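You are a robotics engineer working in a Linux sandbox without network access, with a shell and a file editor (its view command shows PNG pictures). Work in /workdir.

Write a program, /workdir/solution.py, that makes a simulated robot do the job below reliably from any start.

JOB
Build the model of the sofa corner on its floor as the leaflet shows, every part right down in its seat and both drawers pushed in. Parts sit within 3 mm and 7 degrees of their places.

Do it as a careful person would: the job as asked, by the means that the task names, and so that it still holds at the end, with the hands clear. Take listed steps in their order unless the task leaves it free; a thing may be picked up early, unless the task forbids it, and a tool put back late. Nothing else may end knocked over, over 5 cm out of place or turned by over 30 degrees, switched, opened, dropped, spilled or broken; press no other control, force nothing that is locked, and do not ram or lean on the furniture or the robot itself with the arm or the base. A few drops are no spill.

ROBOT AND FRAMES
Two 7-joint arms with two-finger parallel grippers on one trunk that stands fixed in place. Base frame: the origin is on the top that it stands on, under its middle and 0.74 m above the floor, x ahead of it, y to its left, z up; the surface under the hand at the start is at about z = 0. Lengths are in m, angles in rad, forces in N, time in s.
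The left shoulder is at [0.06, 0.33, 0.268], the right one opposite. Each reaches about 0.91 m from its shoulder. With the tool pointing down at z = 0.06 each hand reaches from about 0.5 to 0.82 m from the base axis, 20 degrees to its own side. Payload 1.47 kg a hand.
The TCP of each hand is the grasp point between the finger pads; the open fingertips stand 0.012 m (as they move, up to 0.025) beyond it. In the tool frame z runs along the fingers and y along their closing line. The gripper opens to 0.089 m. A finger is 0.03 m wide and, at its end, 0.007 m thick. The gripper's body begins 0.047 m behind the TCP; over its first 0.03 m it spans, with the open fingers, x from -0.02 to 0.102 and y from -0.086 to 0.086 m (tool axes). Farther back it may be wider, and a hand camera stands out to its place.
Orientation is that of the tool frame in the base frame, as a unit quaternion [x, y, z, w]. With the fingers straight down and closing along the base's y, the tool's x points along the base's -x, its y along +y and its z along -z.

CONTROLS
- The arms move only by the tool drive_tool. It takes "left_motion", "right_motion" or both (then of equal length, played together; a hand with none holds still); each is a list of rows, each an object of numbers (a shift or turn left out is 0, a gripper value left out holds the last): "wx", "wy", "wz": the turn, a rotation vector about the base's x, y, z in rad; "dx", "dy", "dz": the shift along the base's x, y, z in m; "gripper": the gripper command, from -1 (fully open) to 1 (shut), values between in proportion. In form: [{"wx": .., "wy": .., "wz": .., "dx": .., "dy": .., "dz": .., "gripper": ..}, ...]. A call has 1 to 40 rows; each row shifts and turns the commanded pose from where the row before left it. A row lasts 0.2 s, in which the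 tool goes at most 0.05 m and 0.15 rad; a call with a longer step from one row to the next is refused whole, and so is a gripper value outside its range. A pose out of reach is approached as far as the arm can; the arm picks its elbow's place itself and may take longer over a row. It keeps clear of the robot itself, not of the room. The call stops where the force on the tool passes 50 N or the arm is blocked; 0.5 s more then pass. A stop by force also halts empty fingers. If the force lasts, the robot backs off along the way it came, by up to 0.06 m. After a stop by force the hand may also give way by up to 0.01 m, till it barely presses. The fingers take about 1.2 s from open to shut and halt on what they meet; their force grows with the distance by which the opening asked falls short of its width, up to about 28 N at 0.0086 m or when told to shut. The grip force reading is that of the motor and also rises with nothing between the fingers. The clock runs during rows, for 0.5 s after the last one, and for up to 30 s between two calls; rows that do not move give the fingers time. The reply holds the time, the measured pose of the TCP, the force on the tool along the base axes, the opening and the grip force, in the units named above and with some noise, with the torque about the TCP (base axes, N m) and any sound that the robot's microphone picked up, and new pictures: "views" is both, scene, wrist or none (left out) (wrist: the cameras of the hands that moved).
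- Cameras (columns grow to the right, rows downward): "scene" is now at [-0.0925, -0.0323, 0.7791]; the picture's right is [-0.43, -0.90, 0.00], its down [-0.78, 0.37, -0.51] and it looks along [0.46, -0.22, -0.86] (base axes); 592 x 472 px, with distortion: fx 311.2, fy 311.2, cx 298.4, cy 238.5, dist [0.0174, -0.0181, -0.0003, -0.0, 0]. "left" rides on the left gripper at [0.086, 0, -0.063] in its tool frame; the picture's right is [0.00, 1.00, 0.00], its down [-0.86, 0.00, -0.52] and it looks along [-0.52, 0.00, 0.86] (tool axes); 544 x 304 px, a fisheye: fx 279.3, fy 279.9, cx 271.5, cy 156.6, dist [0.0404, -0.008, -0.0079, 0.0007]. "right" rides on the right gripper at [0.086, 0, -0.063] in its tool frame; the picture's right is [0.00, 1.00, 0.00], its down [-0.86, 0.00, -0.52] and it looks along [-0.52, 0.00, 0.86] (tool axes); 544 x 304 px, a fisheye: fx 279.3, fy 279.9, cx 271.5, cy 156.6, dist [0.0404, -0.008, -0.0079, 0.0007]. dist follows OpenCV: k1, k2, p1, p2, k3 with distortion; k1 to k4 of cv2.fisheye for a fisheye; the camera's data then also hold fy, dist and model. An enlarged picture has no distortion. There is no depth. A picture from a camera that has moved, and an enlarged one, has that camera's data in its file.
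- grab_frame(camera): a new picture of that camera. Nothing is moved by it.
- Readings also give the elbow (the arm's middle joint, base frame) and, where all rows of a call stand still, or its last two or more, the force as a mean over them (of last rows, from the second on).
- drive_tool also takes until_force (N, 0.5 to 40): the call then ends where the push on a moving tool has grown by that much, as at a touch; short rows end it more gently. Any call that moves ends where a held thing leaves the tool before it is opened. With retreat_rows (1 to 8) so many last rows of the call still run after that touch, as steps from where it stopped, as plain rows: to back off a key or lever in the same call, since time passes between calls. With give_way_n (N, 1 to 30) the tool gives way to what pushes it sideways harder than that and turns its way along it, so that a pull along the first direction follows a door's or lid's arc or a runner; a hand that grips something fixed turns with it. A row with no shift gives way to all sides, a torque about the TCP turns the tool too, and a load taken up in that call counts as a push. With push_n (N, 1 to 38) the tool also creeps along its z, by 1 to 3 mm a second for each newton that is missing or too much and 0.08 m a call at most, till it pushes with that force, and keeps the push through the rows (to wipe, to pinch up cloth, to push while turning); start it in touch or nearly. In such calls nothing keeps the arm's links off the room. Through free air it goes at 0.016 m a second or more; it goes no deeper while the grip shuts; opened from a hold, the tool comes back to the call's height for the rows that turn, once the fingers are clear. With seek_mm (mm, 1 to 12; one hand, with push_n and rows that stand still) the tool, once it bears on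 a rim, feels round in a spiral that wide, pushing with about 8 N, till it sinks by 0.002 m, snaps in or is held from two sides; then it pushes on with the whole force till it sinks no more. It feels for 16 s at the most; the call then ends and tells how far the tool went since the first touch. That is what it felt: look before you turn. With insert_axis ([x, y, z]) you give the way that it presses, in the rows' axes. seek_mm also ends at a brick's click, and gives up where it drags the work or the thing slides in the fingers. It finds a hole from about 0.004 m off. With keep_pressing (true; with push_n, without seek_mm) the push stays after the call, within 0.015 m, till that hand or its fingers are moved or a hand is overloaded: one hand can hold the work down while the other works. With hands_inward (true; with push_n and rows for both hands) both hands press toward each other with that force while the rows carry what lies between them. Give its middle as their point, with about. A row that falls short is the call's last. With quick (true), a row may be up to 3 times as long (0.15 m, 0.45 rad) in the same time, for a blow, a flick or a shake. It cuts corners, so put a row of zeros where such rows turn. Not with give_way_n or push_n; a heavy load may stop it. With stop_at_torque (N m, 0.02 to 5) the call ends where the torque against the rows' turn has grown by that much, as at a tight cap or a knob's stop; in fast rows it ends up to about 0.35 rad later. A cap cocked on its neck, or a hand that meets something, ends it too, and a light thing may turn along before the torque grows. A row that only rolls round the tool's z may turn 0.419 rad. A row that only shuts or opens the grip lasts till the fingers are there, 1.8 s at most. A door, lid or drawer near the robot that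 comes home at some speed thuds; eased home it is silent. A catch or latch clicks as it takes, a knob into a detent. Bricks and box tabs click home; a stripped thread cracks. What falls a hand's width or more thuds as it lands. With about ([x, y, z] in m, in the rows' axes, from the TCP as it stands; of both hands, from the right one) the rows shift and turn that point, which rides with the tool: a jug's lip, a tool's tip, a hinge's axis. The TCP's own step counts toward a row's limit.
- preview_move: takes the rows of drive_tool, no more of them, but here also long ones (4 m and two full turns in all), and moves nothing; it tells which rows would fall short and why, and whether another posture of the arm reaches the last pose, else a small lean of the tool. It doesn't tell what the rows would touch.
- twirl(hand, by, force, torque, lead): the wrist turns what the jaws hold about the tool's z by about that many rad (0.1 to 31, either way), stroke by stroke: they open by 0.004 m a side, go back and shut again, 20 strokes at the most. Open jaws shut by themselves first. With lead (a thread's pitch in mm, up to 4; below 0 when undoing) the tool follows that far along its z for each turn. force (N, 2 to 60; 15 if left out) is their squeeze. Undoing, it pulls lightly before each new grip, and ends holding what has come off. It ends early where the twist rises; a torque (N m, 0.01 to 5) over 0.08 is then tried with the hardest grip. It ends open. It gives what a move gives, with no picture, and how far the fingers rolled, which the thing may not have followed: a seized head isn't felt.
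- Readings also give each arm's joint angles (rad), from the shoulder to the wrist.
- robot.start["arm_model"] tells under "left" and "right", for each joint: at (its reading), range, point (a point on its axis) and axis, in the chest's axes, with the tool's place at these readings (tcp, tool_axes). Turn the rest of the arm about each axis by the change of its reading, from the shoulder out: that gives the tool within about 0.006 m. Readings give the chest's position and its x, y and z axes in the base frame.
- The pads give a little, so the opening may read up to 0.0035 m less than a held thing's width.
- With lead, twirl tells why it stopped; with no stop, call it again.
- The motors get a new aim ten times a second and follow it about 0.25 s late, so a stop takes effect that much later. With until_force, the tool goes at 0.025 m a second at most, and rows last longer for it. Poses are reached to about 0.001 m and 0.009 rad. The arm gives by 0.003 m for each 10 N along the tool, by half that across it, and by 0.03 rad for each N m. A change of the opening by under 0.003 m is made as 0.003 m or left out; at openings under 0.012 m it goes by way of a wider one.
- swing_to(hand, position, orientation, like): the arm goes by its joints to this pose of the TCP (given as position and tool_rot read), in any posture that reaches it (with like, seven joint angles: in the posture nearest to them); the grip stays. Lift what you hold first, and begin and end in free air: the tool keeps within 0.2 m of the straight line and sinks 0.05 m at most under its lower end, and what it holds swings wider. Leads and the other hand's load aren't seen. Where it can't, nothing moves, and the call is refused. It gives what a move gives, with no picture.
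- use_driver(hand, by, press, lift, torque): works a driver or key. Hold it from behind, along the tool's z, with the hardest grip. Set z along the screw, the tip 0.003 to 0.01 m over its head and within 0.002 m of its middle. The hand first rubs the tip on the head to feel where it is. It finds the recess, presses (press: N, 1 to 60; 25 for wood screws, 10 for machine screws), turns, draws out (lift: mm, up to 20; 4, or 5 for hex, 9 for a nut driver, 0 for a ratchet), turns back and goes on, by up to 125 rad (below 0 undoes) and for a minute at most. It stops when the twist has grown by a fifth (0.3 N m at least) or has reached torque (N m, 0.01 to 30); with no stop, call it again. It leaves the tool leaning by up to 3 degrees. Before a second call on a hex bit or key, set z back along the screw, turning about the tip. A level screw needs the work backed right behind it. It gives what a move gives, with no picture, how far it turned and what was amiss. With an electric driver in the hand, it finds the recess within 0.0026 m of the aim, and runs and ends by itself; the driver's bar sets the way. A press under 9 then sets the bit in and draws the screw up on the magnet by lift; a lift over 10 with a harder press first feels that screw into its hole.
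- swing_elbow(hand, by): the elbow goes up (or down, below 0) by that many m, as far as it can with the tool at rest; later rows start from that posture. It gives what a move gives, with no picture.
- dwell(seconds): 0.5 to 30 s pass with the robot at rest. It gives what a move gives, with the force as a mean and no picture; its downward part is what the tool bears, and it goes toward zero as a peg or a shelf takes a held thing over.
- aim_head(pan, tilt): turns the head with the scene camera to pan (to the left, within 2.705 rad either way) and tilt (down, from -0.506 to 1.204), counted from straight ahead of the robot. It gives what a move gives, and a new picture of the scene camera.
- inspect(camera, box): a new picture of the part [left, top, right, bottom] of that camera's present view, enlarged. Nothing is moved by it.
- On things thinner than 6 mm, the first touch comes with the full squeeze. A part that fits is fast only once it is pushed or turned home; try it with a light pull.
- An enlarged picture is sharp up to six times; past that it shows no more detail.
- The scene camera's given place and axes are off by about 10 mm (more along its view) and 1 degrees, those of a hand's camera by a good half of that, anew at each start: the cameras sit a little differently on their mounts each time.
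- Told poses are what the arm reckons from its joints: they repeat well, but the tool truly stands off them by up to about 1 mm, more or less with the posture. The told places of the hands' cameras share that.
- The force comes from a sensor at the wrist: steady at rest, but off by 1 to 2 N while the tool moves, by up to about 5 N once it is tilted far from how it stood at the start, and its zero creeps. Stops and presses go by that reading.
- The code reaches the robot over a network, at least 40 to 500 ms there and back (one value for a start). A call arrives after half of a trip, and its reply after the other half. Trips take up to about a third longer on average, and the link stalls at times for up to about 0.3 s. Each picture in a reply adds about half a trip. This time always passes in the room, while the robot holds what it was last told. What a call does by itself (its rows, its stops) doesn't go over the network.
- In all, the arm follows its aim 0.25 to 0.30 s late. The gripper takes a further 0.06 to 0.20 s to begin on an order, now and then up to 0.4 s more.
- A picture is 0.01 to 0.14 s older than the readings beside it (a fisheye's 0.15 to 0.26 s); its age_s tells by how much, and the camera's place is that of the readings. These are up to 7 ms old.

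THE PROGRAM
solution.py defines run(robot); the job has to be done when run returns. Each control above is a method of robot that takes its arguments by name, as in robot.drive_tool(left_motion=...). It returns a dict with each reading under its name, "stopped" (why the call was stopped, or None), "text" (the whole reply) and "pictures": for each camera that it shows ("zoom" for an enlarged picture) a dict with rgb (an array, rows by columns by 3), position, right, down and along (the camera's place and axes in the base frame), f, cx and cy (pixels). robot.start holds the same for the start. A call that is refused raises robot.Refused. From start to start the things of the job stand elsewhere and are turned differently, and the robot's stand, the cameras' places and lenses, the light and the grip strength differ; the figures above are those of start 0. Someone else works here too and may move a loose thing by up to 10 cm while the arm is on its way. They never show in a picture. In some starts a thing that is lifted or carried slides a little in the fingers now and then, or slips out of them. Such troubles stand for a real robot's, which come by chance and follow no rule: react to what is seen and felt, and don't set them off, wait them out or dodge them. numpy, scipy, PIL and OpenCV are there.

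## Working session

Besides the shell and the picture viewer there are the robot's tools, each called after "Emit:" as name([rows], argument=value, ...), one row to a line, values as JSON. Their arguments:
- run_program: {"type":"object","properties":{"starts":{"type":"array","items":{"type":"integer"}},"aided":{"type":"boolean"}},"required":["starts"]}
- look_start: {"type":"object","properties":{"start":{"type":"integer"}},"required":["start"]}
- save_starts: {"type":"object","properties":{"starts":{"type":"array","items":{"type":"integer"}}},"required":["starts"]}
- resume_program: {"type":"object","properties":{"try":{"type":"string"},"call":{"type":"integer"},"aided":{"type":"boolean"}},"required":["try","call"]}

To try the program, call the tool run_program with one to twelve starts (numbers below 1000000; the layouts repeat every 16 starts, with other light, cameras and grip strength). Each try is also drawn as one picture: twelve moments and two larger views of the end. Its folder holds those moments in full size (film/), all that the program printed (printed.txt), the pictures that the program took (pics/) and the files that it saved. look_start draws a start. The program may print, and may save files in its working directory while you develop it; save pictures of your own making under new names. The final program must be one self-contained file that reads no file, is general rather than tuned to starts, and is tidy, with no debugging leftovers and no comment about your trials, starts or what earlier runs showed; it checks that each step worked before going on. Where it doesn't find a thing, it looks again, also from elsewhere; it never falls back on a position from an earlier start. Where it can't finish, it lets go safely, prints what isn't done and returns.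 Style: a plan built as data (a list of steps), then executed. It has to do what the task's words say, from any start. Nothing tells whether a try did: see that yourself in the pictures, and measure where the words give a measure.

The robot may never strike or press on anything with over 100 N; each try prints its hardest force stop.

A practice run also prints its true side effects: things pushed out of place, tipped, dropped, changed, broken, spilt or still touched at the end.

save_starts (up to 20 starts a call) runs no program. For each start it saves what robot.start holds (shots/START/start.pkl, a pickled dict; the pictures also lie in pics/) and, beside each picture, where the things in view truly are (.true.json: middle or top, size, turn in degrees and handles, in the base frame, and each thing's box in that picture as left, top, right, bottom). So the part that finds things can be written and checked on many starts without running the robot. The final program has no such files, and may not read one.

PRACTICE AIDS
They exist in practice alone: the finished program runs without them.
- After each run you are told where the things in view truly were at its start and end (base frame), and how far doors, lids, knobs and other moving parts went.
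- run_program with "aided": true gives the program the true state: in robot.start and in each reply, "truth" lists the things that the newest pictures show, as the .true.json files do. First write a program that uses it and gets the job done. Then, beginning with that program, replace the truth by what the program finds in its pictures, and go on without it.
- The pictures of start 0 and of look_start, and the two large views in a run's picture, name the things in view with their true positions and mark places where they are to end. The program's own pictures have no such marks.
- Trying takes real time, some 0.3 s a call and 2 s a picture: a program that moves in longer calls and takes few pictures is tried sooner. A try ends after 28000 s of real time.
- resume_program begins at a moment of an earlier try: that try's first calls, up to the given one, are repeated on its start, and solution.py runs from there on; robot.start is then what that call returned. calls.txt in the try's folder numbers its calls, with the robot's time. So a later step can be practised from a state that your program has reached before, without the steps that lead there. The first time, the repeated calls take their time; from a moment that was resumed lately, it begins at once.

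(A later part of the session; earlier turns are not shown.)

```bash
cd /workdir; cat src/i_grasp.py src/k_plan.py
```

```text
# ---------------------------------------------------------------------------
# Choosing the hand, the grasp and the way for carrying a part
# ---------------------------------------------------------------------------

PAD_HALF, PAD_LENGTH = 15 * MM, 30 * MM
STEEPEST = 62 * DEG
MARGINS = {9 * MM: 0.0, 5 * MM: 0.15, 2.5 * MM: 0.5}      # how far each finger stands off the part, and the cost
LEAST_ROOM = 1.4 * MM


@dataclass
class Holds:
    """Ways to hold a part: tool frames in its frame, with the width gripped, the cost and a number for each orientation."""
    frames: np.ndarray
    widths: np.ndarray
    costs: np.ndarray
    groups: np.ndarray


@functools.cache
def holds_of(kind):
    found, group = [], 0
    for rank, (axis, *ranges) in enumerate(kind.grips):
        low, high = np.array(ranges).T * MM
        width, size = high[axis] - low[axis], (high - low) * (np.arange(3) != axis)
        cells = np.clip(size // MM, 1, 40).astype(int)
        face = (np.indices(cells).reshape(3, -1).T + 0.5) / cells * size - size / 2
        area = np.prod(np.delete(size, axis))
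        for sign, angle in itertools.product((1,) if kind.turns == ROUND else BOTH, np.arange(0, 360, 15) * DEG):
            y = sign * np.eye(3)[axis]
            z = Rotation.from_rotvec(angle * y).apply(np.roll(y, 1))
            turn = np.c_[np.cross(y, z), y, z]
            across, _, along = (face @ turn).T
            spacing = max(4 * MM, across.max() / 10)
            shift, tip = grid((min(across.max() + 9 * MM, 0.05), spacing), (14 * MM, 2 * MM)).T
            tip = tip + 18 * MM - np.abs(size @ np.abs(z)) / 2
            touch = (np.abs(across - shift[:, None]) < PAD_HALF) & (np.abs(along - tip[:, None] + PAD_LENGTH / 2) < PAD_LENGTH / 2)
            share = touch.mean(1) * area / min(area, 420e-6)
            middle = touch @ face / np.maximum(touch.sum(1, keepdims=True), 1)
            lever = norm((middle + (low + high) / 2 - kind.shape.middle)[:, :2], axis=1)
            cost = 1.5 * np.clip(1 - share, 0, 1) + lever / 0.04 + 0.4 * np.abs(middle @ turn[:, 0] - shift) / PAD_HALF + 0.4 * rank
            cost += 0.2 * np.abs(tip - middle @ z - 9 * MM) / PAD_LENGTH
            frames = np.tile(frame(turn=turn), (len(tip), 1, 1))
            frames[:, :3, 3] = (low + high) / 2 + np.outer(shift, turn[:, 0]) + np.outer(tip - fingertip(width), z)
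            good = touch.mean(1) > min(0.5, 45e-6 / area)
            for gap in (width + 2 * MM, width + 10 * MM):
                good &= clearance(carried(frames, hand_blocks(gap)), kind.blocks, 2 * MM) > 0.4 * MM
            good &= clearance(carried(frames, hand_blocks(width)[6:]), kind.blocks, 6 * MM) > 5 * MM
            found.append((frames[good], np.full(good.sum(), width), cost[good], np.full(good.sum(), group)))
            group += 1
    return Holds(*map(np.concatenate, zip(*found)))


def spins(turns):
    count = 24 if turns == ROUND else turns
    return np.array([upright(0, 0, 0, 2 * np.pi * k / count) for k in range(count)])


def hand_room(tools, gaps, obstacles, far=8 * MM):
    """The least clearance of the hand at these frames, with the fingers at any of the gaps."""
    return np.min([clearance(carried(tools, hand_blocks(gap)), obstacles, far) for gap in gaps], 0)


def stances(tools, widths, usable, obstacles):
    """The cost of standing at each tool frame (a row for each hold), and the best opening of the fingers there."""
    tilt = np.arccos(np.clip(-tools[..., 2, 2], -1, 1))
    usable = usable[:, None] & (tilt < STEEPEST) & (np.abs(tools[..., 2, 1]) < 0.15)
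    costs, openings = np.full(usable.shape, np.inf), np.zeros(usable.shape)
    for width in np.unique(widths):
        these = usable & (widths == width)[:, None]
        height, shut = hand_room(tools[these], [width], [TABLE]), hand_room(tools[these], [width], obstacles)
        for margin, price in MARGINS.items():
            gap = min(width + 2 * margin, OPEN)
            room = np.minimum(shut, hand_room(tools[these], [gap], obstacles))
            cost = price + 1.2 * (1 - room / (8 * MM)) ** 2 + 0.6 * np.clip(1 - height / (4 * MM), 0, 1) + 1.2 * tilt[these]
            cost[np.minimum(room, height) < LEAST_ROOM] = np.inf
            openings[these] = np.where(cost < costs[these], gap, openings[these])
            costs[these] = np.minimum(cost, costs[these])
    return costs, openings


@functools.cache
def regrips(kind):
    """For each way that a part can rest, how many carries it takes to stand it up."""
    holds = holds_of(kind)
    suits = np.array([np.isfinite(stances(rest @ holds.frames[:, None], holds.widths, holds.costs < np.inf, [TABLE])[0][:, 0])
                      for rest in kind.rests])
    return shortest_path((suits[:, None] & suits).any(2), unweighted=True, indices=0)


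@dataclass
class Target:
    """Where a part is to go: its pose, the way of its last straight move, and in how many turns it may stand there."""
    pose: np.ndarray
    turns: int
    entry: np.ndarray


@dataclass
class Carry:
    arm: Arm
    thing: Thing
    width: float
    spin: np.ndarray        # how a round thing is taken to be turned where it stands
    hold: np.ndarray        # the tool in the thing's frame
    opening: float
    look: float             # how far above the grasp the hand stops to look
    landing: np.ndarray     # the thing's pose at the end
    standoff: np.ndarray    # from there to where the carrying ends
    release: float
    names: tuple            # of its two ends, so that one that fails is not tried again
    origin: np.ndarray = None   # where the thing was taken from

    @property
    def grasp(self):
        return self.thing.pose @ self.spin @ self.hold


class Planner:
    def __init__(self, room, mover):
        self.room, self.mover = room, mover
        self.barred = set()

    def reach_costs(self, arm, tools, costs, openings, groups):
        """The costs of these stances with what is awkward in them for this arm, and its last joint's angle."""
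        costs, obstacles = costs.copy(), self.mover.obstacles(arm)
        for gap in np.unique(openings[np.isfinite(costs)]):
            these = np.isfinite(costs) & (openings == gap)
            room = hand_room(tools[these], [gap], self.mover.robot_blocks(arm), 0.02)
            costs[these] += np.where(room > 2 * MM, 2 * (1 - room / 0.02) ** 2, np.inf)
        result, roll = np.full(costs.shape, np.inf), np.zeros(costs.shape)
        cells = [(rows, rows[costs[rows, column].argmin()], column) for rows in (np.flatnonzero(groups == g) for g in np.unique(groups))
                 for column in range(costs.shape[1]) if np.isfinite(costs[rows, column]).any()]
        if cells:
            goals = np.array([tools[row, column] for _, row, column in cells])
            q, miss = arm.chain.solve(goals, arm.chain.above(goals), 14)
            room = self.mover.arm_room(arm, q, obstacles)
            reach = norm(arm.chain.forward(q)[1][:, 4] - arm.chain.points[0], axis=1)
            cost = np.clip(1 - room / 0.02, 0, 1) + np.clip(reach - 0.5, 0, 1) / 0.2 + 0.1 * np.abs(q[:, 6]) + 0.15 * arm.parked
            for (rows, _, column), c, angle in zip(cells, np.where((miss < 1 * MM) & (room >= 0), cost, np.inf), q[:, 6]):
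                result[rows, column], roll[rows, column] = c, angle
        return costs + result, roll

    def standoff(self, thing, target):
        """The shortest step back from the target that leaves the thing clear of everything."""
        obstacles = self.room.blocks([thing])
        for more in np.arange(12, 120, 4) * MM:
            step = -target.entry - more * unit(target.entry)
            if clearance(carried(shifted(target.pose, step), thing.kind.bulk), obstacles) > 6 * MM:
                break
        return step

    def options(self, thing, target):
        """The grasps that suit both ends, best first."""
        holds, obstacles = holds_of(thing.kind), self.room.blocks([thing])[1:]
        ends, usable = [], np.ones(len(holds.costs), bool)
        for pose, turns in ((thing.pose, ROUND if thing.kind.turns == ROUND else 1), (target.pose, target.turns)):
            tools = pose @ spins(turns) @ holds.frames[:, None]
            costs, openings = stances(tools, holds.widths, usable, obstacles)
            usable = np.isfinite(costs).any(1)
            ends.append((tools, costs, openings, spins(turns)))
        (picks, pick_costs, openings, pick_spins), (places, place_costs, releases, place_spins) = ends
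        pick_costs[~usable] = np.inf
        place_costs += 1.0 * np.clip(places[..., :3, 0] @ unit(target.entry) * (target.entry[2] == 0), 0, 1)
        standoff, found = self.standoff(thing, target), []
        for arm in self.mover.working_arms:
            pick, pick_roll = self.reach_costs(arm, picks, pick_costs, openings, holds.groups)
            place, place_roll = self.reach_costs(arm, places, place_costs, releases, holds.groups)
            for group in np.unique(holds.groups[usable]):
                rows = np.flatnonzero(usable & (holds.groups == group))
                total = ((holds.costs[:, None] + pick)[rows, :, None] + place[rows, None]
                         + 0.1 * np.abs(pick_roll[rows, :, None] - place_roll[rows, None]))
                for i, j in np.argwhere(np.isfinite(total).any(0)):
                    found.append((total[:, i, j].min(), arm, group, rows[total[:, i, j].argmin()], i, j))
        for cost, arm, group, row, i, j in sorted(found, key=lambda option: option[0]):
            names = [(arm, holds.widths[row], *(np.round(tool[:3].ravel() * 6))) for tool in (picks[row, i], places[row, j])]
            yield Carry(arm, thing, holds.widths[row], pick_spins[i], holds.frames[row], openings[row, i], 0.0,
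                        target.pose @ place_spins[j], standoff, releases[row, j], ((thing, *names[0]), names[1]))

    def carry(self, thing, target, tries=14):
        """A way to take the thing to the target in one grasp, or None."""
        barred = set()
        for carry in self.options(thing, target):
            if (barred | self.barred).isdisjoint(carry.names):
                q = self.reach_grasp(carry)
                if q is not None and self.reach_landing(carry, q):
                    return carry
                barred.add(carry.names[q is not None])
                if len(barred) >= tries:
                    break
        return None

    def reach_grasp(self, carry):
        """The arm's posture at the grasp if it gets there, by way of a halt above it."""
        arm, grasp = carry.arm, carry.grasp
        tips = apply(grasp, (0, 0, fingertip(carry.opening)))[2]
        for above in (0.035, 0.06, 0.02, 0.1):
            carry.look = carry.thing.corners[:, 2].max() + above - tips
            for _, q in self.mover.approaches(arm, raised(grasp, carry.look), carry.opening)[:1]:
                return self.mover.line(arm, raised(grasp, carry.look), q, grasp)
        return None

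    def reach_landing(self, carry, q):
        place = carry.landing @ carry.hold
        hover = shifted(place, carry.standoff)
        routes = self.mover.routes(carry.arm, carry.grasp, q, hover, carry.width, (carry.thing, inv(carry.hold)))
        return any(self.mover.line(carry.arm, hover, q, place) is not None for _, q in routes[:2])

    def free_places(self, thing, rest, near):
        """Targets on the bare table with room round them, those near a point first."""
        spots = grid((0.24, 0.03), (0.6, 0.03), (0, 1)) + (0.34, 0, 0)
        radius = norm((apply(rest, thing.kind.shape.corners))[:, :2], axis=1).max()
        room = clearance(capsule(spots, spots + 0.15 * UP, radius)[:, None], self.room.blocks([thing])[1:], 0.06)
        cost = norm(spots - near, axis=1) + 6 * (0.06 - room)
        chosen = []
        for spot in spots[np.argsort(cost)][:(room > 0.015).sum()]:
            if len(chosen) < 5 and all(norm(spot - other) > 0.1 for other in chosen):
                chosen.append(spot)
                for yaw in (0,) if spins_freely(Thing(thing.kind, rest)) else np.array((-90, 0, 90, 180)) * DEG:
                    yield Target(upright(*spot, yaw) @ rest, ROUND if spins_freely(Thing(thing.kind, rest)) else 1, -2 * MM * UP)

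    def could_go_on(self, thing, place, target):
        """Whether the thing could be taken to the target from another place."""
        pose, thing.pose = thing.pose, place.pose
        try:
            return self.carry(thing, target, 4) is not None
        finally:
            thing.pose = pose

    def detour(self, thing, target):
        """A carry to a free place, upright or on the way to that, from which the target is easier to reach; or None."""
        rests, steps = thing.kind.rests, regrips(thing.kind)
        present = steps[np.argmax([rest[2, :3] @ thing.pose[2, :3] for rest in rests])]
        between = np.array([0.42, np.clip((thing.middle[1] + target.pose[1, 3]) / 2, -0.2, 0.2), 0])
        for level in range(max(int(min(present, 9)) - 1, 0), int(min(present, 9)) + 1):
            fallback = None
            for place in (p for k in np.flatnonzero(steps == level) for p in self.free_places(thing, rests[k], between)):
                carry = self.carry(thing, place, 4)
                if carry and (level > 1 or self.could_go_on(thing, place, target)):
                    return carry
                fallback = fallback or carry
            if fallback:
                return fallback
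        return None

    def drags(self, thing):
        """The short, free ways over the table after which the thing can be gripped, best first, as frames along each."""
        holds, obstacles = holds_of(thing.kind), self.room.blocks([thing])[1:]
        steps = grid((0.06, 0.015), (0.06, 0.015), (0, 1))
        sweeps = np.array([[frame(share * step) for share in np.linspace(0, 1, 6)] for step in steps if step.any()])
        gaps = clearance(carried(sweeps @ thing.pose, thing.kind.bulk), obstacles)
        sweeps = sweeps[(gaps >= np.minimum(gaps[:, :1] - 0.2 * MM, 4 * MM)).all(1)]
        tools = sweeps[:, -1] @ thing.pose @ holds.frames[::7, None]
        costs = stances(tools, holds.widths[::7], holds.costs[::7] < np.inf, obstacles)[0] + holds.costs[::7, None]
        costs = costs.min(0) + 10 * norm(sweeps[:, -1, :3, 3], axis=1)
        return sweeps[np.argsort(costs)[:np.isfinite(costs).sum()]]

    def drag(self, thing):
        """A way to drag a flat thing with the fingertips on it, to where the hand has more room; or None."""
        low, high = thing.corners[:, 2].min(), thing.corners[:, 2].max()
        if low > 3 * MM or high > 0.7 * np.median(thing.kind.shape.high - thing.kind.shape.low):
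            return None
        tools = np.array([pointing_down((*thing.middle[:2], high), yaw, tilt) @ frame((0, 0, -fingertip(0) - 16 * MM * abs(tilt)))
                          for tilt in (0, -0.3, 0.3) for yaw in np.arange(0, 360, 30) * DEG])
        for sweep in self.drags(thing)[:4]:
            room = hand_room(sweep[:, None] @ tools, [0.0], self.room.blocks([thing])[1:]).min(0)
            for arm, tool in itertools.product(self.mover.working_arms, tools[np.argsort(-room, kind="stable")[:(room > 3 * MM).sum()]]):
                name = (thing, arm, *np.round(tool[:3].ravel() * 6))
                carry = Carry(arm, thing, 0.0, np.eye(4), inv(thing.pose) @ tool, 0.0, 0.0, sweep[-1] @ thing.pose, 0 * UP, 0.0, (name, name))
                q = None if name in self.barred else self.reach_grasp(carry)
                if q is not None and self.mover.line(arm, tool, q, sweep[-1] @ tool) is not None:
                    return carry
        return None


# ---------------------------------------------------------------------------
# The plan, in the leaflet's order
# ---------------------------------------------------------------------------

@dataclass
class Step:
    name: str
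    kind: Kind
    carrier: Kind           # the part that holds the seat
    seat: tuple             # where the part's origin ends, in the carrier's frame (mm)
    travel: tuple           # its way from the mouth of the seat to the end (mm)


INTO_FLOOR, ONTO_PINS = (0, 0, -10), (0, 0, -7.8)
PLAN = [
    Step("rear left leg", LEG, FLOOR, (-66, 17, 20), INTO_FLOOR),
    Step("rear right leg", LEG, FLOOR, (66, 17, 20), INTO_FLOOR),
    Step("front left leg", LEG, FLOOR, (-66, -17, 20), INTO_FLOOR),
    Step("front right leg", LEG, FLOOR, (66, -17, 20), INTO_FLOOR),
    Step("sofa base", BASE, FLOOR, (0, 0, 52), (0, 0, -6.6)),
    Step("left seat pad", PAD, BASE, (-32.7, -8.2, 16), ONTO_PINS),
    Step("right seat pad", PAD, BASE, (32.7, -8.2, 16), ONTO_PINS),
    Step("sofa back", BACK, BASE, (0, 21.2, 16), ONTO_PINS),
    Step("left armrest", ARMREST, BASE, (-75.2, -8.2, 16), ONTO_PINS),
    Step("right armrest", ARMREST, BASE, (75.2, -8.2, 16), ONTO_PINS),
    Step("left trestle", TRESTLE, FLOOR, (-32, -94, 20), INTO_FLOOR),
    Step("right trestle", TRESTLE, FLOOR, (32, -94, 20), INTO_FLOOR),
    Step("table top", TOP, FLOOR, (0, -94, 62), (0, 0, -8.6)),
    Step("lamp stand", STAND, FLOOR, (-120, 22, 20), INTO_FLOOR),
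    Step("lampshade", SHADE, STAND, (0, 0, 100), (0, 0, -12)),
    Step("sideboard", SIDEBOARD, FLOOR, (152, 26, 20), INTO_FLOOR),
    Step("vase", VASE, SIDEBOARD, (26, 0, 70.4), (0, 0, -7)),
    Step("left drawer", DRAWER, SIDEBOARD, (-24, -9, 46.6), (0, 35, 0)),
    Step("right drawer", DRAWER, SIDEBOARD, (24, -9, 46.6), (0, 35, 0)),
    Step("window", WINDOW, FLOOR, (0, 66, 20), INTO_FLOOR),
]

ATTEMPTS, ROUNDS = 20, 3
IN_PLACE, IN_LINE = 2.5 * MM, 4 * DEG


def in_place(thing, target):
    """The pose of the seat if the thing stands in it, else None."""
    poses = target.pose @ spins(target.turns)
    pose = poses[np.argmax(np.einsum("nij,ij->n", poses[:, :3, :3], thing.pose[:3, :3]))]
    off = step_between(pose, thing.pose)
    turn = off[3:5] if target.turns == ROUND else off[3:]
    return pose if norm(off[:3]) < IN_PLACE and norm(turn) < IN_LINE else None


class Unfinished(Exception):
    """A step can't be done."""


class Builder:
    """Works through the plan."""

    def __init__(self, robot):
        self.rig = Rig(robot)
        self.room = Room(self.rig)
        self.mover = Mover(self.rig, self.room)
        self.surveyor = Surveyor(self.rig, self.room, self.mover)
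        self.planner = Planner(self.room, self.mover)
        self.worker = Worker(self.room, self.mover)
        self.done = {}          # for each step that is done, the part in its seat
        self.lost = []          # parts to be looked for before anything else is done

    def get_ready(self):
        self.surveyor.find_floor()
        self.surveyor.calibrate_hands()
        self.surveyor.calibrate_head()
        self.surveyor.find_leaflet()
        self.surveyor.survey()

    def target(self, step):
        carrier = self.room.of(step.carrier)[0].pose
        return Target(carrier @ frame(np.array(step.seat) * MM), step.kind.turns, carrier[:3, :3] @ np.array(step.travel) * MM)

    def fetch(self, carry, watchful):
        """Pick a part up and bring it to just before its landing."""
        self.worker.approach(carry)
        for thing in self.surveyor.absent([self.surveyor.hand_view(carry.arm)]) if watchful else ():
            raise Lost(thing, "has been moved")
        self.worker.pick(carry)
        self.worker.bring(carry)

    def advance(self, step, target, watchful):
        """Take a part to the seat, or to a place from which it can be taken there."""
        if not self.room.loose(step.kind):
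            self.surveyor.take_stock()
        parts = self.room.loose(step.kind)
        if not parts:
            raise Unfinished(f"no {step.kind.name} is to be seen")
        for thing in parts:
            if thing.doubt:
                self.surveyor.settle_doubt(thing)
        carry = next(filter(None, (self.planner.carry(thing, target) for thing in parts)), None)
        if carry:
            say("carry", describe(carry))
            self.fetch(carry, watchful)
            self.worker.seat(carry, self.room.of(step.carrier)[0], target.entry)
            return
        carry = next(filter(None, (self.planner.detour(thing, target) for thing in parts)), None)
        if carry:
            say("detour", describe(carry), "to", carry.landing[:3, 3] * 1e3, carry.landing[2, :3])
            self.fetch(carry, watchful)
            self.worker.set_down(carry, carry.landing, carry.release)
            return
        carry = next(filter(None, map(self.planner.drag, parts)), None)
        if carry:
            say("drag", describe(carry), "to", carry.landing[:3, 3] * 1e3)
            self.worker.approach(carry)
            self.worker.drag(carry)
            self.lost.append(carry.thing)
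            return
        self.planner.barred.clear()
        raise Lost(parts[0], "can't be taken as it was seen")

    def note_if_done(self, step, target):
        for thing in self.room.loose(step.kind):
            pose = in_place(thing, target)
            if pose is not None and not self.lost:
                thing.pose, thing.seated, self.done[step.name] = pose, True, thing
                return True
        return False

    def do(self, step):
        """Carry out one step, and see that its part is in the seat."""
        target = self.target(step)
        self.planner.barred.clear()
        for attempt in range(ATTEMPTS):
            if self.note_if_done(step, target):
                return
            say("==", step.name, "t", self.rig.reading["time_s"], clock())
            try:
                self.worker.free_hand()
                if self.lost:
                    self.surveyor.look_again(self.lost.pop(), target.pose)
                else:
                    self.advance(step, target, attempt < 6)
            except Trouble as trouble:
                print(f"{step.name}: {trouble}.")
                say("TROUBLE", trouble)
                if isinstance(trouble, Blocked):
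                    self.planner.barred.add(trouble.name)
                elif isinstance(trouble, Lost):
                    self.lost.append(trouble.thing)
        raise Unfinished(f"the {step.name} could not be put in its seat")

    def review(self):
        """Look the model over, and take the parts that have left their seats off the list of what is done."""
        for thing in self.surveyor.unseated():
            name = next(name for name, part in self.done.items() if part is thing)
            print(f"{name}: it is no longer in its seat.")
            del self.done[name]
            self.lost.append(thing)

    @property
    def undone(self):
        return [step for step in PLAN if step.name not in self.done]

    def build(self):
        self.get_ready()
        for _ in range(ROUNDS):
            for step in self.undone:
                self.do(step)
            self.review()
            if not self.undone:
                return

    def withdraw(self):
        """Put down what is held, and take both hands away from the work."""
        for action in (self.worker.free_hand, self.mover.park_both):
            try:
                action()
            except Trouble as trouble:
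                print(f"While withdrawing: {trouble}.")


def run(robot):
    builder = Builder(robot)
    ROOM[0] = builder.room
    try:
        builder.build()
    except (Trouble, Unfinished) as trouble:
        print(f"Stopped: {trouble}.")
    builder.withdraw()
    finish(builder)
    undone = ", ".join(step.name for step in builder.undone)
    print(f"Not done: {undone}." if undone else "The model is built.")
```

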